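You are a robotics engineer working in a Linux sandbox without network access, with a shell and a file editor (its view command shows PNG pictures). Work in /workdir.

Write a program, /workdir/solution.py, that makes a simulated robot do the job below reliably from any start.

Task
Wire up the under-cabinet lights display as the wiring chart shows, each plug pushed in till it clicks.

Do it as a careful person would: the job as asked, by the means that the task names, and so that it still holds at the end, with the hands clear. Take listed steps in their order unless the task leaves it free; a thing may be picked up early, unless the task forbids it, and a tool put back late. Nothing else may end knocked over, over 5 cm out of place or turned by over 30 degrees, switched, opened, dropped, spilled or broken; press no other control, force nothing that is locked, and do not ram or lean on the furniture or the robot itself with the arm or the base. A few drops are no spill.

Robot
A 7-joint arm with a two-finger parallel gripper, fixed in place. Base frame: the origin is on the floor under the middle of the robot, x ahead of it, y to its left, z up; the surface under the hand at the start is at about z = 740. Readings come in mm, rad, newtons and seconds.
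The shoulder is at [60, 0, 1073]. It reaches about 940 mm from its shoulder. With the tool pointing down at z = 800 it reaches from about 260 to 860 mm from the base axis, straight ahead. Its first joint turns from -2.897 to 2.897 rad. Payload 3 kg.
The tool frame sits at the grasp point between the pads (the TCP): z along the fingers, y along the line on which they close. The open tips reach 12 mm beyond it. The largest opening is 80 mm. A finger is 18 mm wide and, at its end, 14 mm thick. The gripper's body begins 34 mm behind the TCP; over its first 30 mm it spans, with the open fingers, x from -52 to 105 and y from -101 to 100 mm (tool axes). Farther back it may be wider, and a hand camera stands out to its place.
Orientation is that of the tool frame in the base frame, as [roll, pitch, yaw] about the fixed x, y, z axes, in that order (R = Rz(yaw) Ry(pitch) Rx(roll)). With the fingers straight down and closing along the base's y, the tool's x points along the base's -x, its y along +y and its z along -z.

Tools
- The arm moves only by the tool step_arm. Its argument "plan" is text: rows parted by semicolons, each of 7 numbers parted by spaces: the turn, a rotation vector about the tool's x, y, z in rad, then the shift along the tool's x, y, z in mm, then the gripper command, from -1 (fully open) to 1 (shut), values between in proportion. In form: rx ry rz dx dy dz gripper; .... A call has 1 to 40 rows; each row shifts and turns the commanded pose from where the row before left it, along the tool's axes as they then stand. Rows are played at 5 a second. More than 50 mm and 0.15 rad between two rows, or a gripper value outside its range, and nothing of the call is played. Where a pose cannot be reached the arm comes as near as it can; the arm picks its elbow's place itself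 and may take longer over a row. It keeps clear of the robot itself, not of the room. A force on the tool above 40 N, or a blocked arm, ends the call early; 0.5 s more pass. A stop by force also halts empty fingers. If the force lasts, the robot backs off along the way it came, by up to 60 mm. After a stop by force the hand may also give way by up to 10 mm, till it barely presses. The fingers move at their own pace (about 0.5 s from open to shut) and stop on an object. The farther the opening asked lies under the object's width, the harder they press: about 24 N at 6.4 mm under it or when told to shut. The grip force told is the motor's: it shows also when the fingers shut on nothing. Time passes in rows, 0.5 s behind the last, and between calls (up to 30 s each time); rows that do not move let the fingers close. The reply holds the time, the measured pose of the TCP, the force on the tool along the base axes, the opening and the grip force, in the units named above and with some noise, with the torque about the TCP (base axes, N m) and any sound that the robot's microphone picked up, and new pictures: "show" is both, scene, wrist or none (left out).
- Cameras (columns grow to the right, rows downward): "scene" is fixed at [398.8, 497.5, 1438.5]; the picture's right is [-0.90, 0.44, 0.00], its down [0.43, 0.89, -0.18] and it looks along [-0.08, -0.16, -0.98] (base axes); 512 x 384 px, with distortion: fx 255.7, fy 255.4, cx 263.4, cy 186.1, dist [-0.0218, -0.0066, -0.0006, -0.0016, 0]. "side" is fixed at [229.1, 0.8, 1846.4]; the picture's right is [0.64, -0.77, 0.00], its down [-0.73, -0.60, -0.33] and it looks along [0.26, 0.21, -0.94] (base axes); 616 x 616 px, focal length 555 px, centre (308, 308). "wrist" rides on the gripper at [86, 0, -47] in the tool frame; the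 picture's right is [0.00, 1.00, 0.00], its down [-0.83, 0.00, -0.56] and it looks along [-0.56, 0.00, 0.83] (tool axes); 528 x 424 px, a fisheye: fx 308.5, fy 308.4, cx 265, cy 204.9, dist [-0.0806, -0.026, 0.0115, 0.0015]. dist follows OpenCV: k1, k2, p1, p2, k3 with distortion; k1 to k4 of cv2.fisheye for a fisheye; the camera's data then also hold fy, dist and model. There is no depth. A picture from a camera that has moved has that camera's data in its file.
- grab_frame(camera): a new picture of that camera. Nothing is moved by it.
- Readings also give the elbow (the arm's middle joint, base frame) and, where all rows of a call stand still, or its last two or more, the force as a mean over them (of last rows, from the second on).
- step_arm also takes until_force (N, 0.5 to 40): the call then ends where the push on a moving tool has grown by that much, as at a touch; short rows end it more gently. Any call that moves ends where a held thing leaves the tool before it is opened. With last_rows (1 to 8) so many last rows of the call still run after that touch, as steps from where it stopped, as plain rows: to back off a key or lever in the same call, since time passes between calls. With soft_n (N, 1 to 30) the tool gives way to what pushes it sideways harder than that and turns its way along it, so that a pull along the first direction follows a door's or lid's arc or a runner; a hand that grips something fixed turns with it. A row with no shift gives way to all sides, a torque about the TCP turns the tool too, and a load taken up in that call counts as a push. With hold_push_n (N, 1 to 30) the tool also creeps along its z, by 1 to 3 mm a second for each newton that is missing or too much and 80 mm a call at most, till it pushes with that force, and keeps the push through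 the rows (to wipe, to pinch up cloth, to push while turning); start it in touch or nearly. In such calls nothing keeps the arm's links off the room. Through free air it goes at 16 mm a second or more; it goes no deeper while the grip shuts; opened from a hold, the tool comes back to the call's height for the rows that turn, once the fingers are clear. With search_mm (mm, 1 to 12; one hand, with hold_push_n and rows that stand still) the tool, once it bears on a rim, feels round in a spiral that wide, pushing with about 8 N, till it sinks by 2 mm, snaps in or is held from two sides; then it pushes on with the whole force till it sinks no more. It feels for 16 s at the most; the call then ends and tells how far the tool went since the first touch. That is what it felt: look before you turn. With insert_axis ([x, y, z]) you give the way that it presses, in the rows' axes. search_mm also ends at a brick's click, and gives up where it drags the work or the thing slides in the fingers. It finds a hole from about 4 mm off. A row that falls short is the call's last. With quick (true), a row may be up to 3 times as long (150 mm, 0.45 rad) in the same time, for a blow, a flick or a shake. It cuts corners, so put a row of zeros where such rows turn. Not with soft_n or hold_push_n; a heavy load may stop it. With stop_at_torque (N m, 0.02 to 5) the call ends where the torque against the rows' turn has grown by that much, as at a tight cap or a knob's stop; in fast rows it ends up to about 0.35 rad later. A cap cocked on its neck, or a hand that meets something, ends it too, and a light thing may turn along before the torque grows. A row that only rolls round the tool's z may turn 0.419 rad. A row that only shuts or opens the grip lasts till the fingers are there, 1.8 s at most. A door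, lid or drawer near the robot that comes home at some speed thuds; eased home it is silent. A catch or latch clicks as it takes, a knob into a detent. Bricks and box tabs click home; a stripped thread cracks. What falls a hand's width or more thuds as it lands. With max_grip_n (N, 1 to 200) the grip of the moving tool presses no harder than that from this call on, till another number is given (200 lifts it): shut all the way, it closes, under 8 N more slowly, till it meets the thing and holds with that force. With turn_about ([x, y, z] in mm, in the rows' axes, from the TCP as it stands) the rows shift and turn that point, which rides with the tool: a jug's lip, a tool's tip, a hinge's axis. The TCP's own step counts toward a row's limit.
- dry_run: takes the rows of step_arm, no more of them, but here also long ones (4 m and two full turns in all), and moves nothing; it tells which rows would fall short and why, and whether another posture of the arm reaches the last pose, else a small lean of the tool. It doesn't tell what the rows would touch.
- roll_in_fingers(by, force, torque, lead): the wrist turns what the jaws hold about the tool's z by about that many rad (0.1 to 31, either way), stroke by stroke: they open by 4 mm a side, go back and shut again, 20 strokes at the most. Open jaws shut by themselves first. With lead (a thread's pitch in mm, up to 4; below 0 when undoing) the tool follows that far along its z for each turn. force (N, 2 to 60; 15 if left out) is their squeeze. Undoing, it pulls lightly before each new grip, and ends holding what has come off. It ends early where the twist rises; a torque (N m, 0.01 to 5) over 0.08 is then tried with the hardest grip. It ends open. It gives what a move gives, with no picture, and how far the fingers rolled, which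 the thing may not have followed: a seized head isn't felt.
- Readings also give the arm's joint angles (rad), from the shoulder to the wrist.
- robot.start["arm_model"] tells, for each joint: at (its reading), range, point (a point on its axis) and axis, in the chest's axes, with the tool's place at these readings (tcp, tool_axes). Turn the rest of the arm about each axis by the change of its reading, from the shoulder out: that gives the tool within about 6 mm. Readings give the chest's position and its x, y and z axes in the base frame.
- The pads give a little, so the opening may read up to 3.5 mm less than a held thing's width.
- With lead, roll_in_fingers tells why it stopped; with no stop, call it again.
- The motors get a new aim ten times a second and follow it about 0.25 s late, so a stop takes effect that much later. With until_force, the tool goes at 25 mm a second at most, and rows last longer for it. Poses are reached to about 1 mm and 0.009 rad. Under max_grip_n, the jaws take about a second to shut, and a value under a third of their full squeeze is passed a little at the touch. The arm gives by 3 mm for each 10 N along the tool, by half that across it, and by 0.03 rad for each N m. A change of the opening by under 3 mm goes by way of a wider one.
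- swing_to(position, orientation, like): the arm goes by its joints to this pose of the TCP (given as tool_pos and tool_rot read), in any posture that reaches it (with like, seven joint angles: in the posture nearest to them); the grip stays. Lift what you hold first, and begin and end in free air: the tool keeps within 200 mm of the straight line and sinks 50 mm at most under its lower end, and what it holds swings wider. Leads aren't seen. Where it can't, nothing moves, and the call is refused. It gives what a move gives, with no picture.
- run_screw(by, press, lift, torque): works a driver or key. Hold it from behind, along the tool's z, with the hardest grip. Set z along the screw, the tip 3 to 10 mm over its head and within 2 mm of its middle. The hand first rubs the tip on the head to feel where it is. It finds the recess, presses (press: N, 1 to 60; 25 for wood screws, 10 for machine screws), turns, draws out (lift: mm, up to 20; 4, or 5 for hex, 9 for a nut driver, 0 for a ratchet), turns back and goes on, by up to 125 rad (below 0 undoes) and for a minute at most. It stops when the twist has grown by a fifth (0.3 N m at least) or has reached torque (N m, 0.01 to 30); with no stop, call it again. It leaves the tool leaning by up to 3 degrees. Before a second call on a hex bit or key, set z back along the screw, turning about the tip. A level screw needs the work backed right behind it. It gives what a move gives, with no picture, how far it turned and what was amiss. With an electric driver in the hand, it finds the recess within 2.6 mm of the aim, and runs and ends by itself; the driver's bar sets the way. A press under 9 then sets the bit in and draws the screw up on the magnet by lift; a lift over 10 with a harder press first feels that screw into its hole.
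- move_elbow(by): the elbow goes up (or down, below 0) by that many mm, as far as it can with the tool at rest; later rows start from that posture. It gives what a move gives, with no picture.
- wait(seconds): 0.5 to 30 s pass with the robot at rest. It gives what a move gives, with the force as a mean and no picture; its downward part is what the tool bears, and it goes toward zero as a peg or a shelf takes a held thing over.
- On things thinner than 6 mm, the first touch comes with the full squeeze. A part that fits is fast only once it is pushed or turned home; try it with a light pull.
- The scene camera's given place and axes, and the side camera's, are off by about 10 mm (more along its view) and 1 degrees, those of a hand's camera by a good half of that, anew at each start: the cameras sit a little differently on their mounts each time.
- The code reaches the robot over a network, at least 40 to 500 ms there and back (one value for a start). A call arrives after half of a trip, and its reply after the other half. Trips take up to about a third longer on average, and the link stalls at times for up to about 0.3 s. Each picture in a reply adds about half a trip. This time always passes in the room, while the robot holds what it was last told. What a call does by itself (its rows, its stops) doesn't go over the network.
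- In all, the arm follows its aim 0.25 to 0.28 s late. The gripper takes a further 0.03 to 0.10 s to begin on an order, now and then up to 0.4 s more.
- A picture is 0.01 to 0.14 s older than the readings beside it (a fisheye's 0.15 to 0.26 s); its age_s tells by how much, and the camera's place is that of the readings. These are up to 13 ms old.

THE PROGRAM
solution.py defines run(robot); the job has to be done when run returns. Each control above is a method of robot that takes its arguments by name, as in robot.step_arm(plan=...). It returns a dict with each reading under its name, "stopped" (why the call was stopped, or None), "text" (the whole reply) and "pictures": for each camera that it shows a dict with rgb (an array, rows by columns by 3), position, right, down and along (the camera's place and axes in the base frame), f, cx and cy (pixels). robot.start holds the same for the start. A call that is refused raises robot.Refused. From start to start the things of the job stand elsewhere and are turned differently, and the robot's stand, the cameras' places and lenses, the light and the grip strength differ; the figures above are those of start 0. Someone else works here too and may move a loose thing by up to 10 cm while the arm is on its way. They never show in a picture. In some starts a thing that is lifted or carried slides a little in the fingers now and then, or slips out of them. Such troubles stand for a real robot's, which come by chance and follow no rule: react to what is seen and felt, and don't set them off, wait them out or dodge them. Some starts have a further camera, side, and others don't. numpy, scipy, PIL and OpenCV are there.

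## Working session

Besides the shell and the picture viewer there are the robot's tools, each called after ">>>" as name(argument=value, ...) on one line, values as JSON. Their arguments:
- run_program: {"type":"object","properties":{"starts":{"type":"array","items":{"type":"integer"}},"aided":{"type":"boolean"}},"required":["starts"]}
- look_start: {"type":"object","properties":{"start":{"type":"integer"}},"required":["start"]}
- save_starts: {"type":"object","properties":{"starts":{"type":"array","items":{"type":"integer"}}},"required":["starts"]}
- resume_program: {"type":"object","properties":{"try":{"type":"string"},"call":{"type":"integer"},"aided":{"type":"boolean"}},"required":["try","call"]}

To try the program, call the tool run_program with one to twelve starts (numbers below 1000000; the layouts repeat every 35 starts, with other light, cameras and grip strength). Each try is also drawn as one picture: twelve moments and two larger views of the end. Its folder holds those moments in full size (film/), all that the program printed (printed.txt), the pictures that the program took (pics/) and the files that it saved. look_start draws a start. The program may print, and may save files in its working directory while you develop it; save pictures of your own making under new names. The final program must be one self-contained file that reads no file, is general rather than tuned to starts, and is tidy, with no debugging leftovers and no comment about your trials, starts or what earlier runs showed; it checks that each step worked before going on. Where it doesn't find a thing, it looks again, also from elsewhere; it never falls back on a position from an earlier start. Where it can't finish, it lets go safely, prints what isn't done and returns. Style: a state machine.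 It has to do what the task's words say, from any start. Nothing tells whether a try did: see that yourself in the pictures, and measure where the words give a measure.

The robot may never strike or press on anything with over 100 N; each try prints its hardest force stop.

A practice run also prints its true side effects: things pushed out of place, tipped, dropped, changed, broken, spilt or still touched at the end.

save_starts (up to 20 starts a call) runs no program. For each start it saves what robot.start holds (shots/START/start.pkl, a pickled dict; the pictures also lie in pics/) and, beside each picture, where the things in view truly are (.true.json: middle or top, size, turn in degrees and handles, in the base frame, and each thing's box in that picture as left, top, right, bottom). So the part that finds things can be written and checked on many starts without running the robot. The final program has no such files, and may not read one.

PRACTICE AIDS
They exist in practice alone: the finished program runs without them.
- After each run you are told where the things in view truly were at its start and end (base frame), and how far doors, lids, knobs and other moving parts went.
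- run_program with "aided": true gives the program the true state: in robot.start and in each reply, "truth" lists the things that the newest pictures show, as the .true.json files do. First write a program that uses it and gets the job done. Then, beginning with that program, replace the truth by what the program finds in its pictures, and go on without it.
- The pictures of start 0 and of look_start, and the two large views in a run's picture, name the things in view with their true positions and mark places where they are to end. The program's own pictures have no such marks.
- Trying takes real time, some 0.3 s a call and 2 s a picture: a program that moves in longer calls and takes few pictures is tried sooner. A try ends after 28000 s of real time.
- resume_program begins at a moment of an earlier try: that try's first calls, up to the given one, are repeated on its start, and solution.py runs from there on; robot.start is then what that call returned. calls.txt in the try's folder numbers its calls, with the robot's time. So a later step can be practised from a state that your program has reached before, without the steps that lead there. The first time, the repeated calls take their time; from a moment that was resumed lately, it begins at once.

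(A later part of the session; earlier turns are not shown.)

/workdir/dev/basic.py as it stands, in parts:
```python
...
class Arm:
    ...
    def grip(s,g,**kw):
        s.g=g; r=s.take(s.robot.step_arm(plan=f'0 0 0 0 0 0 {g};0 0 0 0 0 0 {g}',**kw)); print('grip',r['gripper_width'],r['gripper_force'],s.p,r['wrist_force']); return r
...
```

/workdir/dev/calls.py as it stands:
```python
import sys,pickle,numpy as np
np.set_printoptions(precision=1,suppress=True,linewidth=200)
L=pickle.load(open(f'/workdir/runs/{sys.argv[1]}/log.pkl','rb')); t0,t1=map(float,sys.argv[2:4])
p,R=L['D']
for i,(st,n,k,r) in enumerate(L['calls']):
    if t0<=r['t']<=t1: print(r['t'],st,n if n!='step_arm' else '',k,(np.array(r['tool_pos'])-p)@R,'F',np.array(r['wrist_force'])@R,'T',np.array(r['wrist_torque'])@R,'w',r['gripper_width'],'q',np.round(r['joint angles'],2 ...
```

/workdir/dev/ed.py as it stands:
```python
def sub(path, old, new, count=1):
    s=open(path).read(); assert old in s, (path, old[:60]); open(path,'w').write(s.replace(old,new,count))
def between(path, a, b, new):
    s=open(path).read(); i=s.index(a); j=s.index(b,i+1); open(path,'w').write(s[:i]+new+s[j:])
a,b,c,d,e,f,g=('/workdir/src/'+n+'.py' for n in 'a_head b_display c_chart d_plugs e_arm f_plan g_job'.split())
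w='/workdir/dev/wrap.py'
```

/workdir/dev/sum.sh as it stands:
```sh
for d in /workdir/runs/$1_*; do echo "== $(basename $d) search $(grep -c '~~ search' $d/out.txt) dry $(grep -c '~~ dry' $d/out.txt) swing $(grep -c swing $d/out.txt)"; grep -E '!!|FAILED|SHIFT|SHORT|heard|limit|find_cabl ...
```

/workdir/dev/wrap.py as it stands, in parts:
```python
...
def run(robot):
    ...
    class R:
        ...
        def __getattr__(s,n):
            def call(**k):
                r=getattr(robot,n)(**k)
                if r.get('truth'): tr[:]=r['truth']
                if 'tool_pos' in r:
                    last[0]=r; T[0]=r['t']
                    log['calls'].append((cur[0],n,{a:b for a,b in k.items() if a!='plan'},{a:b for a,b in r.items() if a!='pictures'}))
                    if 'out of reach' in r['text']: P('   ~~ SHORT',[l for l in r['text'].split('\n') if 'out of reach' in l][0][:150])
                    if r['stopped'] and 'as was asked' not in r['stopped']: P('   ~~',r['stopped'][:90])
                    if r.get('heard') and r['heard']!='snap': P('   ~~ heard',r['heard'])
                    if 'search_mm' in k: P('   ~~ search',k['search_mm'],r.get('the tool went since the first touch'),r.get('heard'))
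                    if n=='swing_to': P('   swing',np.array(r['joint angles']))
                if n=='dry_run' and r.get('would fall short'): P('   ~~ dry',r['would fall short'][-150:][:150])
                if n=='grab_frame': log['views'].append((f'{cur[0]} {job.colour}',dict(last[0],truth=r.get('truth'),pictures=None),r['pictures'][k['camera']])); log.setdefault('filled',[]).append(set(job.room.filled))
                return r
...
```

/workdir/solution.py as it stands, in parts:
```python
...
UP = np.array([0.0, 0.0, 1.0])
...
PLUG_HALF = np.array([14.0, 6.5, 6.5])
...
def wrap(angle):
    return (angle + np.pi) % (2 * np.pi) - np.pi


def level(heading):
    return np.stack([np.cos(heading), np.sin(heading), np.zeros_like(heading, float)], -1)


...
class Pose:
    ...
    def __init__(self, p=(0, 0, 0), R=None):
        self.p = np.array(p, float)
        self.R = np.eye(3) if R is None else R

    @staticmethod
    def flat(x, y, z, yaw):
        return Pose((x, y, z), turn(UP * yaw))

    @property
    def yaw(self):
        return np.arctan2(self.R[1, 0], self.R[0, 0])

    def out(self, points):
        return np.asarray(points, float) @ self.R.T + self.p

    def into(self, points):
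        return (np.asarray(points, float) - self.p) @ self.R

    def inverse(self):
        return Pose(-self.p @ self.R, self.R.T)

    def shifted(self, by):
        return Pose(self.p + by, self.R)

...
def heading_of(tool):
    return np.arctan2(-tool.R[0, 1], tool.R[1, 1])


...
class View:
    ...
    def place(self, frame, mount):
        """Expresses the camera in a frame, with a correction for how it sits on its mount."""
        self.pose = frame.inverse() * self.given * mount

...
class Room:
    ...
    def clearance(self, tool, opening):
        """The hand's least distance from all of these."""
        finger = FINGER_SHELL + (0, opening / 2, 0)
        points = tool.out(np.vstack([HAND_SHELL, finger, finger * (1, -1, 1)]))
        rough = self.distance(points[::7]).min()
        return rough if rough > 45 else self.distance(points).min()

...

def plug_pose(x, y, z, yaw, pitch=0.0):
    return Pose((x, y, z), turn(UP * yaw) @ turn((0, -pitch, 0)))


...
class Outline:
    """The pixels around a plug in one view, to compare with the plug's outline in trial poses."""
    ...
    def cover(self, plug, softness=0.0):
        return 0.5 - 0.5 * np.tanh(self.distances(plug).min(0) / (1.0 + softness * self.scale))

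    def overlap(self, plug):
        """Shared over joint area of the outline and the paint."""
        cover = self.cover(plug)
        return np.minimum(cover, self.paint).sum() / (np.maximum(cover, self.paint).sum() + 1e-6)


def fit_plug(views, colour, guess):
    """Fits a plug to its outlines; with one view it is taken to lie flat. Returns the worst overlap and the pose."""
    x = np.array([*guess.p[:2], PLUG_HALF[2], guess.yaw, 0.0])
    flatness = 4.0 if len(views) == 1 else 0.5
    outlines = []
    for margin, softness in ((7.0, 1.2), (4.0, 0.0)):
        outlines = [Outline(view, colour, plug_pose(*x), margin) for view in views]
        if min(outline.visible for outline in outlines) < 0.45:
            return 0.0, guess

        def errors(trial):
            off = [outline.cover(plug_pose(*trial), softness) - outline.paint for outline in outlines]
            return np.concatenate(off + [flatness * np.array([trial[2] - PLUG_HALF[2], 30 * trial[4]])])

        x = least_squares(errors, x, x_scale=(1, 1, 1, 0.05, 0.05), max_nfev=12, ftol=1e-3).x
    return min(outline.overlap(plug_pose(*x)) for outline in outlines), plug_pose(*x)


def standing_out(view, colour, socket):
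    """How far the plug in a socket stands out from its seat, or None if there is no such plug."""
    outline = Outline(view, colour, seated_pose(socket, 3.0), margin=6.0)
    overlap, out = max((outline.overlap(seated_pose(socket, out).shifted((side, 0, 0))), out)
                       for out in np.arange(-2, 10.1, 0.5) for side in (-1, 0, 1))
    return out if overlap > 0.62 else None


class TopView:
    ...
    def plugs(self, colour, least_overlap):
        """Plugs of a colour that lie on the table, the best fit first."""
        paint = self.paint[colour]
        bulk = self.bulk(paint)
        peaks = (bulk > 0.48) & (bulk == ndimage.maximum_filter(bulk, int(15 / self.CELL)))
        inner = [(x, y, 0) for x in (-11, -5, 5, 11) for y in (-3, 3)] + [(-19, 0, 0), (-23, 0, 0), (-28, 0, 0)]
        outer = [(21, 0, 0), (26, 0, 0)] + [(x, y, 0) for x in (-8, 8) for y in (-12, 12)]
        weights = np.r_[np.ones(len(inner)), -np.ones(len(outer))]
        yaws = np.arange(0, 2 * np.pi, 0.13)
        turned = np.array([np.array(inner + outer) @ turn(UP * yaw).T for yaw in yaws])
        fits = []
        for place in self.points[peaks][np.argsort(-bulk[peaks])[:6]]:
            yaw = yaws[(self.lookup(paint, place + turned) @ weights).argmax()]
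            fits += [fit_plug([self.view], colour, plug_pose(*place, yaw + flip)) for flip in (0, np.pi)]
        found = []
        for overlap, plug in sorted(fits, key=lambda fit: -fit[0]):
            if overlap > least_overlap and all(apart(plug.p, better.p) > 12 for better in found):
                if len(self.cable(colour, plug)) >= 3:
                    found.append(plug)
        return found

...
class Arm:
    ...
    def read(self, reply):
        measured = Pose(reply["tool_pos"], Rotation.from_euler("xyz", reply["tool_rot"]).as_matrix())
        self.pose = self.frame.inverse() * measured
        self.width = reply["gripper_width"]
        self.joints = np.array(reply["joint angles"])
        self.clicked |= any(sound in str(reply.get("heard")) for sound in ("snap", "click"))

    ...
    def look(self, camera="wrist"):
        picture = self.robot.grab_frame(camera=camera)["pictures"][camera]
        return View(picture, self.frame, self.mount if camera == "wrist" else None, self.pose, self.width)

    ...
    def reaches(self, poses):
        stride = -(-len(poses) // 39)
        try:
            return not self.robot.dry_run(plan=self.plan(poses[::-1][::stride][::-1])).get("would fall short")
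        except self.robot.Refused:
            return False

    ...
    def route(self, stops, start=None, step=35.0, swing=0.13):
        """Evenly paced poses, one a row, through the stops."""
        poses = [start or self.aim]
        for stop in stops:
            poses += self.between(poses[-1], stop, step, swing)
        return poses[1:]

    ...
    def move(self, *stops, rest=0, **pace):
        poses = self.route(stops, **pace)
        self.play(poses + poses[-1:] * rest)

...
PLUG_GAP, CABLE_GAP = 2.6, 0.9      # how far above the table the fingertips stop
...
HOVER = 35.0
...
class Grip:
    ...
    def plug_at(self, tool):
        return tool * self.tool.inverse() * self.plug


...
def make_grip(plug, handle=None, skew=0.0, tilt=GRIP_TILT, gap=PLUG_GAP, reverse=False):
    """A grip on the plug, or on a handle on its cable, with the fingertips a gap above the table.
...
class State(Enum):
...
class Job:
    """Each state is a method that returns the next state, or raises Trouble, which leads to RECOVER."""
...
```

View /workdir/v/a.png

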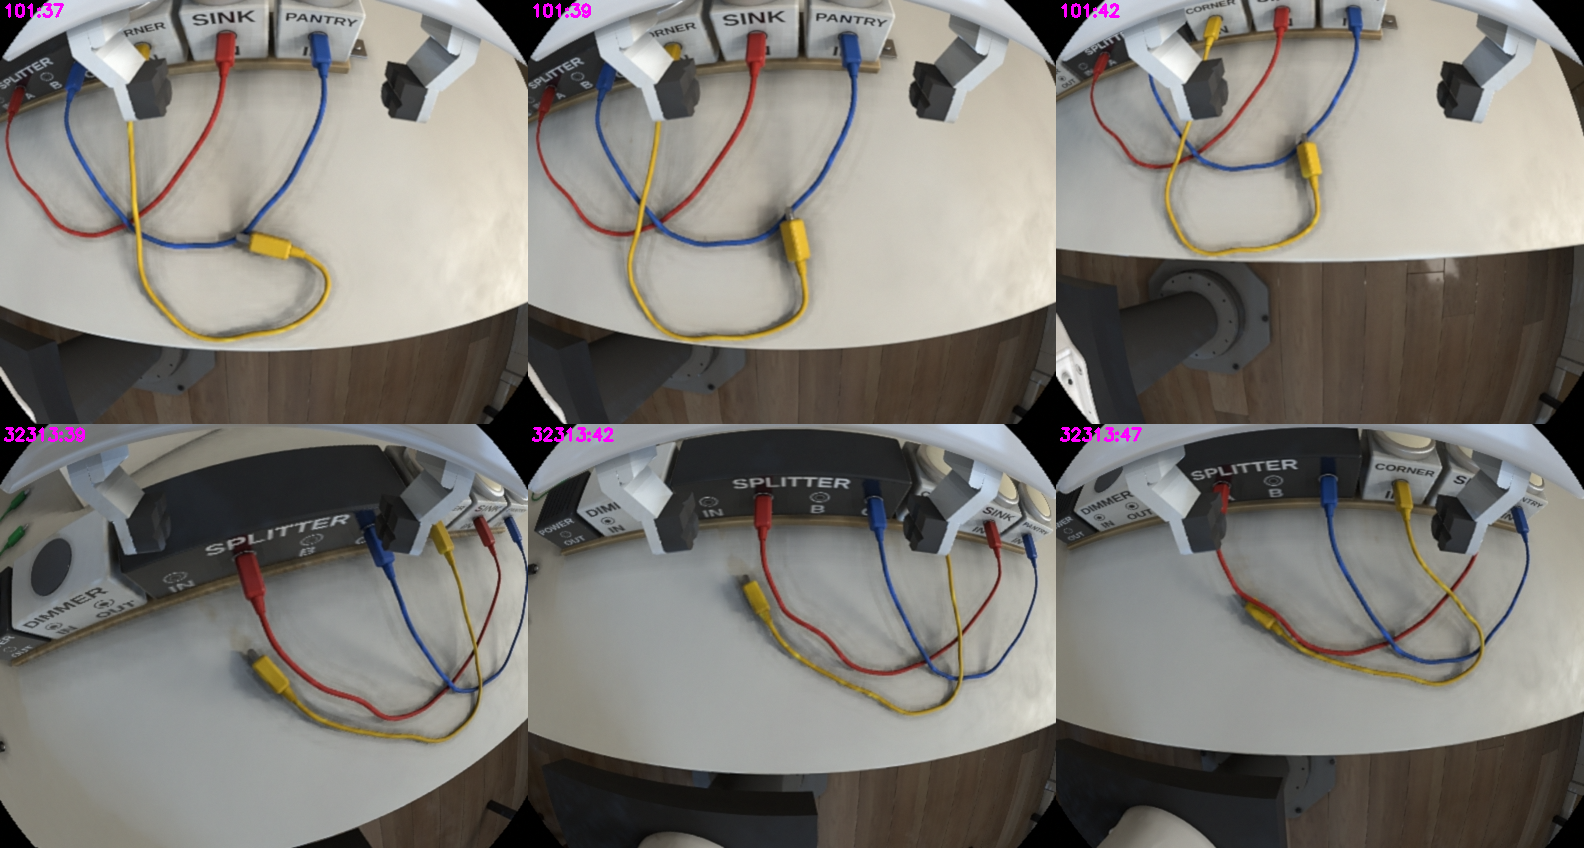

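```bash
cd /workdir; for r in 014 015 018 022; do for d in runs/${r}_*; do grep -E 'FAILED|SHIFT|thud' $d/out.txt | sed -E 's/^[0-9]+ v[0-9]+ //; s/\[[0-9]+s\] //' | awk -v d=$(basename $d) '{print d,$1,$2,$3}'; done; done | awk '{a[$1]=a[$1]" | "$2" "$3" "$4} END{for(k in a) print k,a[k]}' | sort | cut -c1-220; cat dev/land.py; python3 dev/land.py 018 s | tail -20
```

```text
014_start1  | choose_shift skew 0.30
014_start5  | choose_shift FAILED green | !! CHOOSE_SHIFT: found | choose_shift FAILED green | !! CHOOSE_SHIFT: found | choose_shift FAILED green | !! CHOOSE_SHIFT: found | choose_shift FAILED green | !! CHOOSE_SHIFT: fo
014_start8  | choose_shift skew -0.30
015_start18  | choose_shift skew 0.30
018_start24  | check_sockets FAILED yellow | look_at_sockets FAILED green | look_at_sockets FAILED green | look_at_sockets FAILED green | look_at_sockets FAILED green | look_at_sockets FAILED black | look_at_sockets FAIL
022_start101  | take FAILED yellow | take FAILED yellow | choose_shift yellow->5 None
022_start32313  | take FAILED yellow | choose_shift yellow->5 None | choose_shift yellow->5 None | choose_shift yellow->5 None
022_start434  | ~~ heard thud
022_start7067  | push_in FAILED red | push_in FAILED red | choose_shift black->1 (-1,
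import sys,re,glob
from collections import defaultdict
R=defaultdict(list); S=[]; IH=[]
for f in sorted(glob.glob(f'/workdir/runs/{sys.argv[1]}_*/out.txt')):
    st=f.split('start')[1].split('/')[0]; L=None; ih=None; se=None
    for l in open(f):
        m=re.search(r'choose_grip \[.*?\] (\w+)->(\d) \((-?1), (-?\d+), (-?\d+)\)',l)
        if m: L=m.groups()
        elif 'choose_grip' in l: L=None
        m=re.search(r'carry .*inhand \((\S+) (\S+) (\S+)\|(\S+) (\S+)\)',l)
        if m: ih=[float(x) for x in m.groups()]; se=None
        if '~~ search' in l: se=l.strip()
        if ' push_in [' in l:
            if se: S.append((st,ih,se))
            else: IH.append(ih)
            if L:
                P=[[float(x) for x in p] for p in re.findall(r'\((\S+) (\S+) (\S+)\|(\S+) (\S+)\)',l)]
                P=[p for p in P if p[2]<40]
                if P: p=P[0]; R[L[:3]].append(f'{st}:{float(L[3]):.0f}>({p[0]:.0f},{p[1]:.0f}|{p[3]:.0f})'+('!z%d'%p[2] if abs(p[2]-6)>1.5 else ''))
for k in sorted(R): print(k,*R[k])
if len(sys.argv)>2:
    import numpy as np
    for s in S: print(*s)
    print(np.mean(IH,0),np.std(IH,0),len(IH))
22 [-0.5, 0.4, 0.8, 0.0, -3.0] ~~ search 5 [6.5, 0.0, 0.4] snap
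22 [-0.5, -0.3, -0.3, 0.0, -0.0] ~~ search 5 [6.8, -0.1, 0.6] snap
22 [-1.1, -0.0, -0.4, -0.0, -0.0] ~~ search 5 [6.8, 0.4, 0.6] snap
23 [0.5, 0.5, 0.3, -0.0, 0.0] ~~ search 5 [5.7, 0.6, 0.7] snap
23 [2.8, -0.1, -0.2, -0.0, -1.0] ~~ search 5 [7.0, 0.3, 0.9] snap
23 [-1.4, 0.3, -0.2, -0.0, -1.0] ~~ search 5 [7.0, -0.3, 0.7] snap
24 [1.0, -0.5, 0.2, -0.0, 6.0] ~~ search 5 [1.3, 0.1, 0.2] snap
24 [-0.9, -0.0, -0.1, -1.0, -0.0] ~~ search 5 [5.4, 0.5, 0.7] snap
24 [3.2, 0.5, 0.0, 0.0, 0.0] ~~ search 5 [6.8, 0.4, 0.7] snap
25 [-0.8, -0.0, -1.2, 0.0, 10.0] ~~ search 5 [3.4, -0.5, 0.8] snap
25 [0.6, -0.2, -1.1, 0.0, 9.0] ~~ search 5 [4.5, 0.6, 3.3] snap
28 [-0.7, -0.4, 0.2, 1.0, 1.0] ~~ search 5 [1.9, 1.6, 0.5] snap
28 [-0.5, -0.4, -0.3, 0.0, 1.0] ~~ search 5 [5.1, 3.7, 0.6] snap
29 [-1.3, -0.1, 0.4, 0.0, -1.0] ~~ search 5 [4.7, 5.1, 0.9] snap
29 [-0.0, 0.2, 0.5, 0.0, 6.0] ~~ search 5 [1.9, 2.5, 0.6] snap
29 [0.1, 0.3, 0.3, 1.0, 1.0] ~~ search 5 [4.7, 5.2, 0.9] snap
30 [0.5, 0.0, -2.1, -0.0, 1.0] ~~ search 5 [6.6, 0.3, 1.5] snap
30 [1.5, -0.4, 0.0, -0.0, 6.0] ~~ search 5 [2.3, 0.0, 0.3] snap
33 [0.7, 0.7, 0.4, -0.0, 0.0] ~~ search 5 [7.1, -0.2, 0.7] snap
[ 0.81607143 -0.04107143  0.12321429 -0.01785714  1.26785714] [1.81863143 0.29324343 0.53784991 0.55068371 1.69548846] 56
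```

```bash
cd /workdir; cp -r src src_022; PYTHONPATH=dev python3 - <<'E'
from ed import *
sub(a,'''    def out(self, points):''','''    @property
    def pitch(self):
        return np.arcsin(self.R[2, 0])

    def out(self, points):''')
between(d,'def fit_plug(','def standing_out(','''def fit_plug(view, colour, guess, stiffness):
    """Fits a plug's x, y, z, yaw and pitch to its outline; the stiffness ties each of them to the guess.

    Returns the overlap and the pose.
    """
    x = start = np.array([*guess.p, guess.yaw, guess.pitch])
    for margin, softness in ((7.0, 1.2), (4.0, 0.0)):
        outline = Outline(view, colour, plug_pose(*x), margin)
        if outline.visible < 0.45:
            return 0.0, guess

        def errors(trial):
            return np.r_[outline.cover(plug_pose(*trial), softness) - outline.paint, stiffness * (trial - start)]

        x = least_squares(errors, x, x_scale=(1, 1, 1, 0.05, 0.05), max_nfev=12, ftol=1e-3).x
    return outline.overlap(plug_pose(*x)), plug_pose(*x)


''')
sub(d,"fit_plug([self.view], colour, plug_pose(*place, yaw + flip)) for flip in (0, np.pi)]",
 "fit_plug(self.view, colour, plug_pose(*place[:2], PLUG_HALF[2], yaw + flip), LYING_FLAT)\n                     for flip in (0, np.pi)]")
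sub(d,'''

def plug_pose(''','''
LYING_FLAT = np.array([0, 0, 4.0, 0, 120.0])        # stiffness of a fit to a plug on the table


def plug_pose(''')
E
cat > dev/slides.py <<'E'

# ---- slide injection (development only)
def _inject2():
    import random
    st={'rng':None}
    tk,ca,init=Job.take,Job.carry,Job.__init__
    def _init(s,r):
        init(s,r); st['rng']=random.Random(int(sum(r.start['tool_pos'])*10)+SEED2)
    def _tk(s):
        rng=st['rng']; g=s.grip
        if s.resting_place or rng.random()>0.5: return tk(s)
        tilt=np.arcsin(-g.tool.R[2,0]); d=rng.uniform(-0.4,0.4); dx=rng.uniform(-5,5); dz=rng.uniform(0,3)
        g2=make_grip(s.plug,None,wrap(g.plug.yaw-s.plug.yaw),tilt+d,PLUG_GAP+dz); g2.tool=g2.tool.shifted(dx*level(heading_of(g2.tool)))
        hov=g2.tool.shifted(HOVER*UP)
        if s.room.clearance(g2.tool,g2.opening)<5 or not s.arm.reaches(s.arm.route([hov,g2.tool,hov,g.tool.shifted(HOVER*UP)])): return tk(s)
        print(f'INJECTED slide pitch {-np.degrees(d):.0f} dx {dx:.1f} dz {dz:.1f}')
        s.arm.move(hov,rest=1); s.grip=g2; r=tk(s); s.grip=g; s.arm.move(g.tool.shifted(HOVER*UP)); return r
    def _ca(s):
        r=ca(s)
        if r is State.PUSH_IN: s.arm.look()
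        return r
    Job.take,Job.carry,Job.__init__=_tk,_ca,_init
SEED2=1
_inject2()
E
PYTHONPATH=dev python3 - <<'E'
from ed import *
sub(w,"log.setdefault('filled',[]).append(set(job.room.filled))","log.setdefault('filled',[]).append(set(job.room.filled)); e=job.grip and job.grip.plug_at(job.arm.pose); log.setdefault('held',[]).append(e and (e.p,e.R))")
E
cat src/*.py dev/slides.py dev/wrap.py > solution.py; python3 -c "import ast;ast.parse(open('solution.py').read())"
```

```text
(no output)
```

>>> run_program(starts=[44,46,51,57], aided=true)

```text
start 44: the program ran to its end; ended at 1288 s after 675 calls; force stops 0; side effects: none; picture: runs/023_start44/film.png
truly, at the start (base frame, mm): black lead middle [420.0, 227.0, 743.0]; black plug middle [387.0, 123.0, 746.0], turned 143.0 degrees; black plug middle [329.0, 166.0, 746.0], turned 143.0 degrees; green lead middle [611.0, 346.0, 743.0]; green plug middle [630.0, 238.0, 746.0], turned 171.0 degrees; green plug middle [559.0, 250.0, 746.0], turned 171.0 degrees; red lead middle [656.0, -516.0, 743.0]; red plug middle [574.0, -444.0, 746.0], turned 30.0 degrees; red plug middle [636.0, -408.0, 746.0], turned 30.0 degrees; yellow lead middle [332.0, 364.0, 743.0]; yellow plug middle [356.0, 257.0, 746.0], turned 173.0 degrees; yellow plug middle [285.0, 266.0, 746.0], turned 173.0 degrees; blue lead middle [447.0, -480.0, 743.0]; blue plug middle [379.0, -395.0, 746.0], turned 19.0 degrees; blue plug middle [447.0, -371.0, 746.0], turned 19.0 degrees
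truly, at the end (base frame, mm): black lead middle [366.0, 143.0, 762.0]; black plug middle [466.0, 175.0, 785.0], turned -90.0 degrees; black plug middle [466.0, 112.0, 785.0], turned -90.0 degrees; green lead middle [372.0, 37.0, 764.0]; green plug middle [466.0, 8.0, 785.0], turned -90.0 degrees; green plug middle [466.0, 62.0, 785.0], turned -90.0 degrees; red lead middle [381.0, -146.0, 761.0]; red plug middle [466.0, -37.0, 785.0], turned -90.0 degrees; red plug middle [465.0, -254.0, 784.0], turned -90.0 degrees; yellow lead middle [380.0, -136.0, 766.0]; yellow plug middle [465.0, -188.0, 786.0], turned -90.0 degrees; yellow plug middle [465.0, -82.0, 786.0], turned -90.0 degrees; blue lead middle [377.0, -222.0, 761.0]; blue plug middle [466.0, -127.0, 785.0], turned -90.0 degrees; blue plug middle [466.0, -320.0, 785.0], turned -89.0 degrees; wiring chart middle [712.0, -133.0, 873.0], turned -95.0 degrees

start 46: the program ran to its end; ended at 885 s after 525 calls; force stops 0; side effects: none; picture: runs/023_start46/film.png
truly, at the start (base frame, mm): black lead middle [85.0, 682.0, 743.0]; black plug middle [142.0, 589.0, 746.0], turned -168.0 degrees; black plug middle [72.0, 574.0, 746.0], turned -168.0 degrees; green lead middle [220.0, 789.0, 743.0]; green plug middle [329.0, 777.0, 746.0], turned -116.0 degrees; green plug middle [298.0, 712.0, 746.0], turned -116.0 degrees; red lead middle [830.0, 158.0, 743.0]; red plug middle [721.0, 164.0, 746.0], turned 68.0 degrees; red plug middle [748.0, 231.0, 746.0], turned 68.0 degrees; yellow lead middle [4.0, 518.0, 743.0]; yellow plug middle [113.0, 517.0, 746.0], turned -110.0 degrees; yellow plug middle [88.0, 449.0, 746.0], turned -110.0 degrees; blue lead middle [658.0,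 20.0, 743.0]; blue plug middle [549.0, 23.0, 746.0], turned 69.0 degrees; blue plug middle [575.0, 90.0, 746.0], turned 69.0 degrees
truly, at the end (base frame, mm): black lead middle [157.0, 430.0, 763.0]; black plug middle [206.0, 524.0, 785.0], turned -45.0 degrees; black plug middle [250.0, 479.0, 784.0], turned -45.0 degrees; green lead middle [236.0, 352.0, 762.0]; green plug middle [286.0, 443.0, 785.0], turned -45.0 degrees; green plug middle [324.0, 405.0, 784.0], turned -45.0 degrees; red lead middle [373.0, 237.0, 761.0]; red plug middle [356.0, 374.0, 785.0], turned -45.0 degrees; red plug middle [509.0, 220.0, 784.0], turned -45.0 degrees; yellow lead middle [356.0, 234.0, 762.0]; yellow plug middle [387.0, 342.0, 785.0], turned -45.0 degrees; yellow plug middle [462.0, 267.0, 784.0], turned -45.0 degrees; blue lead middle [424.0, 179.0, 763.0]; blue plug middle [419.0, 310.0, 785.0], turned -45.0 degrees; blue plug middle [556.0, 174.0, 785.0], turned -45.0 degrees; wiring chart middle [562.0, 587.0, 873.0], turned -29.0 degrees

start 51: the program ran to its end; ended at 1172 s after 743 calls; force stops 0; side effects: none; picture: runs/023_start51/film.png
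truly, at the start (base frame, mm): black lead middle [384.0, 186.0, 743.0]; black plug middle [380.0, 86.0, 746.0], turned 158.0 degrees; black plug middle [313.0, 113.0, 746.0], turned 158.0 degrees; green lead middle [653.0, 253.0, 743.0]; green plug middle [674.0, 146.0, 746.0], turned 172.0 degrees; green plug middle [603.0, 156.0, 746.0], turned 172.0 degrees; red lead middle [513.0, -593.0, 743.0]; red plug middle [488.0, -487.0, 746.0], turned -6.0 degrees; red plug middle [559.0, -494.0, 746.0], turned -6.0 degrees; yellow lead middle [473.0, 322.0, 743.0]; yellow plug middle [448.0, 215.0, 747.0], turned 148.0 degrees; yellow plug middle [387.0, 254.0, 747.0], turned 148.0 degrees; blue lead middle [313.0, -523.0, 743.0]; blue plug middle [299.0, -415.0, 746.0], turned -12.0 degrees; blue plug middle [369.0, -430.0, 746.0], turned -12.0 degrees
truly, at the end (base frame, mm): black lead middle [375.0, 98.0, 761.0]; black plug middle [466.0, 125.0, 785.0], turned -90.0 degrees; black plug middle [465.0, 62.0, 784.0], turned -90.0 degrees; green lead middle [363.0, -13.0, 760.0]; green plug middle [466.0, 12.0, 784.0], turned -90.0 degrees; green plug middle [460.0, -42.0, 782.0], turned -89.0 degrees; red lead middle [382.0, -197.0, 762.0]; red plug middle [466.0, -87.0, 785.0], turned -90.0 degrees; red plug middle [466.0, -304.0, 785.0], turned -90.0 degrees; yellow lead middle [367.0, -185.0, 763.0]; yellow plug middle [466.0, -132.0, 785.0], turned -90.0 degrees; yellow plug middle [466.0, -238.0, 785.0], turned -91.0 degrees; blue lead middle [377.0, -273.0, 762.0]; blue plug middle [466.0, -177.0, 785.0], turned -90.0 degrees; blue plug middle [466.0, -370.0, 785.0], turned -90.0 degrees; wiring chart middle [723.0, -214.0, 873.0], turned -101.0 degrees

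start 57: the program ran to its end; ended at 1066 s after 1026 calls; force stops 0; side effects: none; picture: runs/023_start57/film.png
truly, at the start (base frame, mm): black lead middle [535.0, 337.0, 744.0]; black plug middle [565.0, 232.0, 746.0], turned 177.0 degrees; black plug middle [493.0, 236.0, 746.0], turned 177.0 degrees; green lead middle [572.0, 339.0, 743.0]; green plug middle [604.0, 234.0, 746.0], turned 178.0 degrees; green plug middle [532.0, 237.0, 746.0], turned 178.0 degrees; red lead middle [530.0, -596.0, 743.0]; red plug middle [512.0, -488.0, 746.0], turned -10.0 degrees; red plug middle [583.0, -500.0, 746.0], turned -10.0 degrees; yellow lead middle [335.0, 243.0, 743.0]; yellow plug middle [370.0, 139.0, 746.0], turned 179.0 degrees; yellow plug middle [298.0, 140.0, 746.0], turned 179.0 degrees; blue lead middle [375.0, -488.0, 743.0]; blue plug middle [336.0, -387.0, 746.0], turned 1.0 degrees; blue plug middle [408.0, -385.0, 746.0], turned 1.0 degrees; wiring chart middle [704.0, -17.0, 873.0], turned -91.0 degrees
truly, at the end (base frame, mm): black lead middle [366.0, 92.0, 762.0]; black plug middle [465.0, 125.0, 784.0], turned -91.0 degrees; black plug middle [466.0, 61.0, 785.0], turned -90.0 degrees; green lead middle [295.0, 65.0, 745.0]; green plug middle [358.0, 196.0, 746.0], turned -36.0 degrees; green plug middle [398.0, -17.0, 750.0], turned -102.0 degrees; red lead middle [382.0, -198.0, 761.0]; red plug middle [466.0, -87.0, 785.0], turned -90.0 degrees; red plug middle [466.0, -304.0, 784.0], turned -90.0 degrees; yellow lead middle [286.0, -200.0, 745.0]; yellow plug middle [358.0, -82.0, 746.0], turned -42.0 degrees; yellow plug middle [393.0, -263.0, 750.0], turned -96.0 degrees; blue lead middle [376.0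, -274.0, 761.0]; blue plug middle [465.0, -177.0, 784.0], turned -90.0 degrees; blue plug middle [466.0, -370.0, 785.0], turned -90.0 degrees; wiring chart middle [704.0, -17.0, 873.0], turned -91.0 degrees
```

```bash
cd /workdir; bash dev/sum.sh 023 110 14
```

```text
== 023_start44 search 14 dry 0 swing 3
!! INJECTED slide pitch 1 dx 1 dz 0.3
!! INJECTED slide pitch -22 dx -3 dz 2.7
324 v33 push_in FAILED blue at (501 -9 54|-89 -6) 11 [(303 -13 44|90 1), (504 -11 33|90 -64)]
!! PUSH_IN: the plug did not click in
328 v34 lay_down [0s] 
!! INJECTED slide pitch -10 dx 2 dz 1.6
480 v45 push_in FAILED yellow at (363 -17 61|-92 -3) 12 [(150 -126 5|158 0), (363 -16 48|88 -12)]
!! PUSH_IN: the plug did not click in
484 v46 lay_down [0s] 
552 v49 push_in FAILED yellow at (364 -21 55|-90 -6) 12 [(158 -126 5|154 0), (364 -17 48|90 -10)]
!! PUSH_IN: the plug did not click in
556 v50 lay_down [0s] 
!! INJECTED slide pitch -11 dx -0 dz 1.2
937 v81 push_in FAILED yellow at (351 -26 52|-90 -6) 12 [(225 -122 5|140 0), (351 -22 41|90 -18)]
== 023_start46 search 4 dry 0 swing 4
!! INJECTED slide pitch 11 dx -3 dz 2.3
126 v18 push_in FAILED red at (212 -22 52|-89 -5) 12 [(212 -16 41|90 8), (318 -107 5|54 0)]
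!! PUSH_IN: the plug did not click in
129 v19 lay_down [0s] 
!! INJECTED slide pitch 4 dx -2 dz 1.6
!! INJECTED slide pitch -1 dx -2 dz 0.7
!! INJECTED slide pitch 4 dx -2 dz 1.7
!! INJECTED slide pitch 11 dx 3 dz 3.0
== 023_start51 search 11 dry 4 swing 12
!! INJECTED slide pitch -17 dx -0 dz 2.6
163 v22 push_in FAILED red at (202 -25 57|-90 -7) 11 [(203 -23 41|91 -18), (431 -14 44|90 0)]
!! PUSH_IN: the plug did not click in
166 v23 lay_down [0s] 
!! INJECTED slide pitch 0 dx -0 dz 2.5
!! INJECTED slide pitch 9 dx -3 dz 0.3
!! INJECTED slide pitch -11 dx -2 dz 1.8
554 v58 push_in FAILED green at (169 -20 63|-91 -0) 11 [(115 -15 43|90 3), (169 -16 50|89 -16)]
!! PUSH_IN: the plug did not click in
556 v59 lay_down [0s] 
575 v61 choose_shift [2s] green->3 None skew 0.00 tilt -0.00 z 12 cost 3 SHIFT th 4 at [172. -78 12.9] to (145
582 v61 take FAILED green at (173 -79 12|-83 0) 0 [(115 -15 43|90 3), (169 -20 41|91 6)]
!! TAKE: the fingers do not hold the lead as they should
606 v64 choose_shift [2s] green->3 None skew 0.00 tilt -0.00 z 12 cost 3 SHIFT th 4 at [174 -96. 12.9] to (145
== 023_start57 search 17 dry 423 swing 4
!! INJECTED slide pitch 11 dx 2 dz 1.6
!! INJECTED slide pitch -17 dx -4 dz 2.5
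338 v41 push_in FAILED yellow at (359 -10 63|-89 -10) 11 [(175 -118 5|163 0), (361 -10 40|89 -70)]
!! PUSH_IN: the plug did not click in
342 v42 lay_down [0s] 
422 v45 push_in FAILED yellow at (363 -23 59|-92 -11) 12 [(166 -125 5|153 0), (363 -17 52|89 -20)]
!! PUSH_IN: the plug did not click in
425 v46 lay_down [0s] 
!! INJECTED slide pitch 17 dx -1 dz 2.6
526 v54 push_in FAILED black at (64 -23 50|-89 -3) 12 [(-35 -102 5|124 0), (64 -18 39|91 12)]
!! PUSH_IN: the plug did not click in
529 v55 lay_down [0s] 
!! INJECTED slide pitch -15 dx 2 dz 0.5
651 v62 push_in FAILED black at (-11 -25 55|-91 -6) 12 [(-10 -22 42|90 -16), (64 -13 44|90 0)]
```

```bash
cd /workdir; s(){ tr -s ' ' | sed -E "s/ (q )?\[[-0-9. ]+\]$//; s/\.[0-9]([ |)])/\1/g; s/'//g; s/\[[0-9]+s\] //" | cut -c1-150; }; grep -v '~~' runs/023_start51/out.txt | awk '$1+0>=500 && $1+0<=760 || /^!!/' | s | sed -n 5,42p; echo; grep -v '~~' runs/023_start57/out.txt | awk '$1+0>=700' | s | head -24; grep '~~ dry' runs/023_start57/out.txt | sed -E 's/.*\(row [0-9]+: //; s/;.*//' | sort | uniq -c
```

```text
506 v56 find_plug green (201 -81 6|66 0) {red} CHOOSE_GRIP err (0 -0 -0|-1 -0)
510 v56 choose_grip green->3 None skew 0.20 tilt 0.12 z 15 cost 0.4
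!! INJECTED slide pitch -11 dx -2 dz 1.8
519 v57 take w 12 inhand (2 -0 -3|1 -9)
524 v58 carry w 12 inhand (2 0 -3|1 -10)
554 v58 push_in FAILED green at (169 -20 63|-91 -0) 11 [(115 -15 43|90 3), (169 -16 50|89 -16)]
!! PUSH_IN: the plug did not click in
554 v58 recover 
556 v59 lay_down 
562 v59 shift 
566 v60 find_plug green (168 -19 6|91 -0) {red} CHOOSE_GRIP err (-0 -0 35|-0 6)
566 v60 choose_grip 
575 v61 choose_shift green->3 None skew 0.00 tilt -0.00 z 12 cost 3 SHIFT th 4 at [172. -78 12.9] to (145 -74 6|91 -0)
582 v61 take FAILED green at (173 -79 12|-83 0) 0 [(115 -15 43|90 3), (169 -20 41|91 6)]
!! TAKE: the fingers do not hold the lead as they should
590 v61 recover 
597 v63 find_plug green (168 -22 6|91 0) {red} CHOOSE_GRIP err (2 -0 35|-0 6)
597 v63 choose_grip 
606 v64 choose_shift green->3 None skew 0.00 tilt -0.00 z 12 cost 3 SHIFT th 4 at [174 -96. 12.9] to (145 -77 6|91 0)
612 v64 take FAILED green at (174 -98 13|-83 0) 0 [(115 -15 43|90 3), (169 -20 41|91 6)]
!! TAKE: the fingers do not hold the lead as they should
619 v64 recover 
623 v65 look_at_sockets [(0, 1, 95, 11), (1, -1, -31, 0)]
640 v68 find_plug black (11 -167 6|-20 -0) CHOOSE_GRIP err (2 0 -0|-2 0)
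648 v68 choose_grip black->1 (-1, -31, -117) skew 0.37 tilt 0.33 z 16 cost 2.1
!! INJECTED slide pitch -9 dx 1 dz 1.3
658 v69 take w 11 inhand (3 -0 -3|0 -8)
673 v69 bring_lead 
677 v70 carry w 11 inhand (3 -0 -3|-1 -8)
713 v70 push_in FAILED black at (53 -33 51|-90 -18) 11 [(-31 -134 5|136 0), (53 -23 37|90 -9)]
!! PUSH_IN: the plug did not click in
713 v70 recover 
717 v71 lay_down 
725 v71 shift 
740 v72 find_plug black (58 -98 6|80 0) CHOOSE_GRIP err (-0 -2 1|-3 -5)
744 v72 choose_grip black->1 (-1, -31, -117) skew 0.00 tilt 0.04 z 15 cost 0.4
!! INJECTED slide pitch 13 dx -2 dz 1.8
754 v73 take w 11 inhand (1 0 -0|1 10)

704 v67 take w 11 inhand (5 -0 -9|-1 -20)
720 v67 bring_lead 
726 v68 carry w 11 inhand (6 0 -9|-1 -20)
755 v68 push_in FAILED green at (109 -9 64|-90 -2) 11 [(-85 -116 5|163 0), (111 -11 41|90 -67)]
755 v68 recover 
758 v69 lay_down 
765 v69 shift 
774 v70 find_plug green (122 -56 6|80 0) {black} CHOOSE_GRIP err (-0 1 4|1 -20)
778 v70 choose_grip green->2 (-1, -101, -117) skew 0.20 tilt 0.22 z 16 cost 1.1
786 v71 take w 12 inhand (-0 0 3|-1 -20)
800 v71 bring_lead 
805 v72 carry w 12 inhand (0 -0 4|-1 -20)
823 v72 push_in FAILED green at (114 -21 58|-90 -8) 12 [(-72 -121 5|150 0), (114 -18 52|91 -21)]
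823 v72 recover 
826 v73 lay_down 
834 v73 shift 
836 v73 find_plug FAILED black at (142 -85 65|-90 -10) 22 [(-35 -76 5|129 0), (64 -13 44|90 0)]
837 v73 recover FAILED black at (141 -85 72|-89 -8) 22 [(-35 -76 5|129 0), (64 -13 44|90 0)]
843 v73 recover 
851 v75 find_plug black (-35 -76 6|130 0) CHOOSE_GRIP err (0 0 -0|-1 -0)
856 v75 choose_grip black->0 None skew -0.55 tilt 0.12 z 15 cost 2.1
864 v76 take w 12 inhand (3 -0 0|-1 3)
869 v77 carry w 12 inhand (3 0 0|-1 2)
875 v77 push_in [(0 -14 43|89 2), (64 -13 44|90 0)]
    406 joint 5, 6 at its end (1 is at the shoulder)
     16 joint 5, 6, 7 at its end (1 is at the shoulder)
      1 joint 6 at its end (1 is at the shoulder)
```

```bash
cd /workdir; s(){ tr -s ' ' | sed -E "s/\.[0-9]([ |)])/\1/g; s/'//g; s/\[[0-9]+s\] //" | cut -c1-170; }; grep -v '~~ dry' runs/023_start57/out.txt | grep -A6 '^834' | s;  grep -v '~~ dry' runs/023_start57/out.txt | grep -A14 '^875' | tr -s ' '| cut -c1-200; grep -v '~~ dry' runs/023_start57/out.txt | grep -m1 -B9 'could not rise' | tr -s ' '| cut -c1-200; python3 dev/calls.py 023_start51 553 563 | cut -c1-120
```

```text
834 v73 shift 
 ~~ stopped in row 2: the arm was blocked (arm near the robots body); the commanded pose is n
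836 v73 find_plug FAILED black at (142 -85 65|-90 -10) 22 [(-35 -76 5|129 0), (64 -13 44|90 0)] [-1 0 0 2 -1 0 1.1]
!! FIND_PLUG: stopped in row 2: the arm was blocked (arm near the robots body); the commanded pose is now the measured one
 ~~ stopped in row 1: the arm was blocked (arm near the robots body); the commanded pose is n
837 v73 recover FAILED black at (141 -85 72|-89 -8) 22 [(-35 -76 5|129 0), (64 -13 44|90 0)] [-1 0 0 2 -1 0 0.9]
!! RECOVER: stopped in row 1: the arm was blocked (arm near the robots body); the commanded pose is now the measured one
875 v77 push_in [0s] ['(0.1 -14.6 43.8|89 2)', '(64.1 -13.6 44.8|90 0)']
884 v79 look_at_sockets [7s] [(7, 1, 579, 8.7), (7, -1, 209, 11.3)]
904 v82 find_plug [3s] yellow (400.1 -82.3 6.5|66 -0) CHOOSE_GRIP err (-0.7 0.7 2.3|-1 -12)
910 v82 choose_grip [0s] yellow->7 (-1, 209, -117) skew 0.00 tilt 0.33 z 19.3 cost 5.1
916 v83 take [0s] w 12.4 inhand (0.6 -0.1 4.6|2 -13) q [-1.4 0.5 0.9 2.6 1. -0.4 -1.3]
930 v83 bring_lead [0s] 
936 v84 carry [0s] w 12.3 inhand (-0.5 0.1 4.8|1 -13) q [-1. 0.4 0.6 2.5 1.3 -0.1 -1.8]
 ~~ search 5 [1.3, 0.3, 1.8] None
 ~~ stopped in row 3: it sank and bears again, or is held from two sides; the commanded pose i
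 ~~ search 10 [1.3, 1.1, 2.3] None
968 v84 push_in FAILED yellow at (362.0 -22.6 62.6|-92 -12) 12.3 ['(206.2 -121.6 5.8|144 0)', '(362.1 -17.6 52.8|88 -21)'] [-0.5 0.3 0. 2.6 0.8 0.1 -1.2]
!! PUSH_IN: the plug did not click in
968 v84 recover [0s] 
972 v85 lay_down [0s] 
980 v85 shift [0s] 
 ~~ stopped in row 3: it sank and bears again, or is held from two sides; the commanded pose i
 ~~ search 10 [1.3, 1.1, 2.3] None
968 v84 push_in FAILED yellow at (362.0 -22.6 62.6|-92 -12) 12.3 ['(206.2 -121.6 5.8|144 0)', '(362.1 -17.6 52.8|88 -21)'] [-0.5 0.3 0. 2.6 0.8 0.1 -1.2]
!! PUSH_IN: the plug did not click in
968 v84 recover [0s] 
972 v85 lay_down [0s] 
980 v85 shift [0s] 
 ~~ SHORT out of reach, approached as far as the arm can: row 1 (row 1: joint 5, 6 at its end (1 is at the shoulder); short by 33.0 mm and 0.0 rad)
994 v85 find_plug FAILED yellow at (417.3 40.9 146.5|-92 -19) 22.3 ['(207.2 -121.6 5.8|138 0)', '(388.1 -86.6 9.8|84 -15)'] [-1.1 0.6 0.6 1.8 2.9 -0.6 -3.5]
!! FIND_PLUG: the hand could not rise
553.7 push_in  {'hold_push_n': 18, 'search_mm': 10, 'insert_axis': [-0.9970024972810908, 0.006883397720557926, 0.0770625
555.0 lay_down  {'until_force': 20.0} [169.4 -23.6  63.5] F [ 0.9 -5.8  0.7] T [-0.1  0.  -0. ] w 11.9 q [0.97, 0.39, -0
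556.0 lay_down  {} [169.2 -23.4  63.7] F [ 2.3 -7.4  2.6] T [-0. -0. -0.] w 11.9 q [0.99, 0.39, -0.92, 2.64, 0.93, 0.42,
557.8 shift  {'until_force': 5.0} [169.2 -23.8  63.5] F [ 3.4 -3.2  1.7] T [ 0.  -0.  -0.1] w 11.9 q [0.98, 0.39, -0.91,
558.7 shift  {'until_force': 3.0} [169.2 -23.8  63.5] F [ 1.6 -2.4  1.7] T [ 0. -0. -0.] w 11.9 q [0.98, 0.38, -0.91, 2.
559.5 shift  {} [169.3 -23.7  63.7] F [ 0.4 -2.4 -4.9] T [-0.1 -0.   0. ] w 11.9 q [0.98, 0.39, -0.92, 2.64, 0.93, 0.42,
561.1 shift  {} [169.3 -23.7  63.7] F [0.5 0.1 0.1] T [ 0. -0.  0.] w 21.8 q [0.97, 0.38, -0.91, 2.64, 0.93, 0.42, -0.77
562.3 shift  {} [168.1 -21.6 100.4] F [ 0.9  0.2 -0.7] T [-0.  0. -0.] w 21.8 q [1.2, 0.26, -1.18, 2.68, 0.68, 0.45, -0.
```

```bash
cd /workdir; python3 dev/calls.py 023_start57 969 996 | sed -E 's/F \[.*\] w/w/' | cut -c1-150; grep -nE ' (979|980)\.' runs/023_start57/calls.txt | head -4; grep -A3 '^980' runs/023_start57/out.txt | cut -c1-150;  python3 dev/calls.py 023_start57 826 844 | sed -E 's/F \[.*\] w/w/' | cut -c1-150
```

```text
970.6 lay_down  {'until_force': 20.0} [360.1 -57.3  63.2] w 12.3 q [-0.58, 0.27, 0.12, 2.64, 0.84, 0.07, -1.27] 
971.5 lay_down  {} [360.  -57.3  63. ] w 12.3 q [-0.58, 0.27, 0.12, 2.64, 0.84, 0.07, -1.27] 
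975.5 shift  {'until_force': 5.0} [ 401.9 -101.4   31.6] w 12.3 q [-1.28, 0.5, 0.67, 2.44, 1.81, -0.11, -2.5] 
976.5 shift  {'until_force': 3.0} [ 402.6 -100.6   25.8] w 12.3 q [-1.21, 0.51, 0.6, 2.42, 1.86, -0.09, -2.54] 
977.9 shift  {'until_force': 3.0} [ 402.4 -101.3   21.6] w 12.3 q [-1.17, 0.51, 0.55, 2.42, 1.9, -0.07, -2.57] 
979.2 shift  {} [ 402.4 -101.3   21.7] w 22.3 q [-1.17, 0.51, 0.55, 2.42, 1.9, -0.07, -2.57] 
980.5 shift  {} [ 402.6 -100.9   56.2] w 22.3 q [-1.63, 0.62, 1.03, 2.44, 1.79, -0.32, -2.57] 
982.0 find_plug  {} [421.8 -77.2  87.6] w 22.3 q [-1.7, 0.72, 1.13, 2.27, 2.03, -0.48, -2.87] 
983.6 find_plug  {} [441.  -55.6 115.9] w 22.3 q [-1.68, 0.75, 1.14, 2.12, 2.19, -0.57, -3.06] 
985.1 find_plug  {} [461.7 -32.2 146.3] w 22.3 q [-1.44, 0.61, 0.82, 1.9, 2.73, -0.57, -3.55] 
987.5 find_plug  {} [459.4  -2.7 145. ] w 22.3 q [-1.28, 0.61, 0.67, 1.82, 2.85, -0.56, -3.64] 
990.4 find_plug  {} [439.2  19.9 145.1] w 22.3 q [-1.2, 0.62, 0.65, 1.8, 2.83, -0.57, -3.55] 
992.5 find_plug  {} [417.8  40.9 145.2] w 22.3 q [-1.09, 0.61, 0.6, 1.78, 2.85, -0.57, -3.5] 
993.6 find_plug  {'until_force': 15.0} [417.3  40.9 146.5] w 22.3 q [-1.1, 0.61, 0.6, 1.78, 2.85, -0.57, -3.5] 
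995.7 recover  {} [395.8  61.  147. ] w 22.3 q [-1.02, 0.61, 0.59, 1.76, 2.83, -0.57, -3.43] 
538:538 979.2 s step_arm
539:539 980.5 s step_arm
540:540 980.6 s dry_run
541:541 980.7 s dry_run
980 v85 shift [0s] 
   ~~ dry 6, 7, 8, 9, 10 (row 6: joint 5, 6 at its end (1 is at the shoulder); short by 19.0 mm and 0.035 rad; another posture of the arm reaches the 
   ~~ dry , 8, 9, 10, 11 (row 7: joint 5, 6 at its end (1 is at the shoulder); short by 16.0 mm and 0.035 rad; another posture of the arm reaches the 
   ~~ dry row 6, 7, 8, 9 (row 6: joint 5, 6 at its end (1 is at the shoulder); short by 31.0 mm and 0.052 rad; another posture of the arm reaches the 
826.1 lay_down  {} [114.3 -55.8  58.1] w 12.3 q [-0.68, 0.26, 0.44, 2.75, -1.27, 0.06, 1.0] 
829.4 shift  {'until_force': 5.0} [143.5 -84.4  28.4] w 12.3 q [-0.78, 0.39, 0.43, 2.64, -2.18, 0.09, 1.78] 
830.4 shift  {'until_force': 3.0} [144.  -84.8  21.7] w 12.3 q [-0.86, 0.43, 0.5, 2.64, -2.18, 0.13, 1.75] 
831.5 shift  {'until_force': 3.0} [143.2 -85.9  18. ] w 12.3 q [-0.86, 0.44, 0.5, 2.63, -2.2, 0.14, 1.76] 
832.5 shift  {} [143.7 -85.6  18.1] w 22.4 q [-0.86, 0.44, 0.5, 2.63, -2.2, 0.14, 1.76] 
833.7 shift  {} [142.5 -85.9  51.7] w 22.4 q [-0.8, 0.29, 0.44, 2.7, -2.02, 0.04, 1.62] 
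835.6 find_plug  {} [142.6 -85.9  65.2] w 22.4 q [-1.26, 0.29, 0.87, 2.8, -1.59, 0.14, 1.14] stopped in row 2: the arm was blocked (arm near the robot
837.3 recover  {} [141.2 -85.1  72.6] w 22.4 q [-1.11, 0.18, 0.75, 2.86, -1.25, 0.06, 0.86] stopped in row 1: the arm was blocked (arm near the robot'
841.8 recover  {} [246.2 -31.3 248.5] w 22.4 q [-0.59, -0.32, 0.29, 2.64, 0.13, 0.82, -0.4] 
843.1 recover swing_to {'position': [449.59178204472767, -119.85638030219162, 990.1576483452483], 'like': [-0.2984566914640845, 0.0, 0.0, 2.4, 0.0, 0.
```

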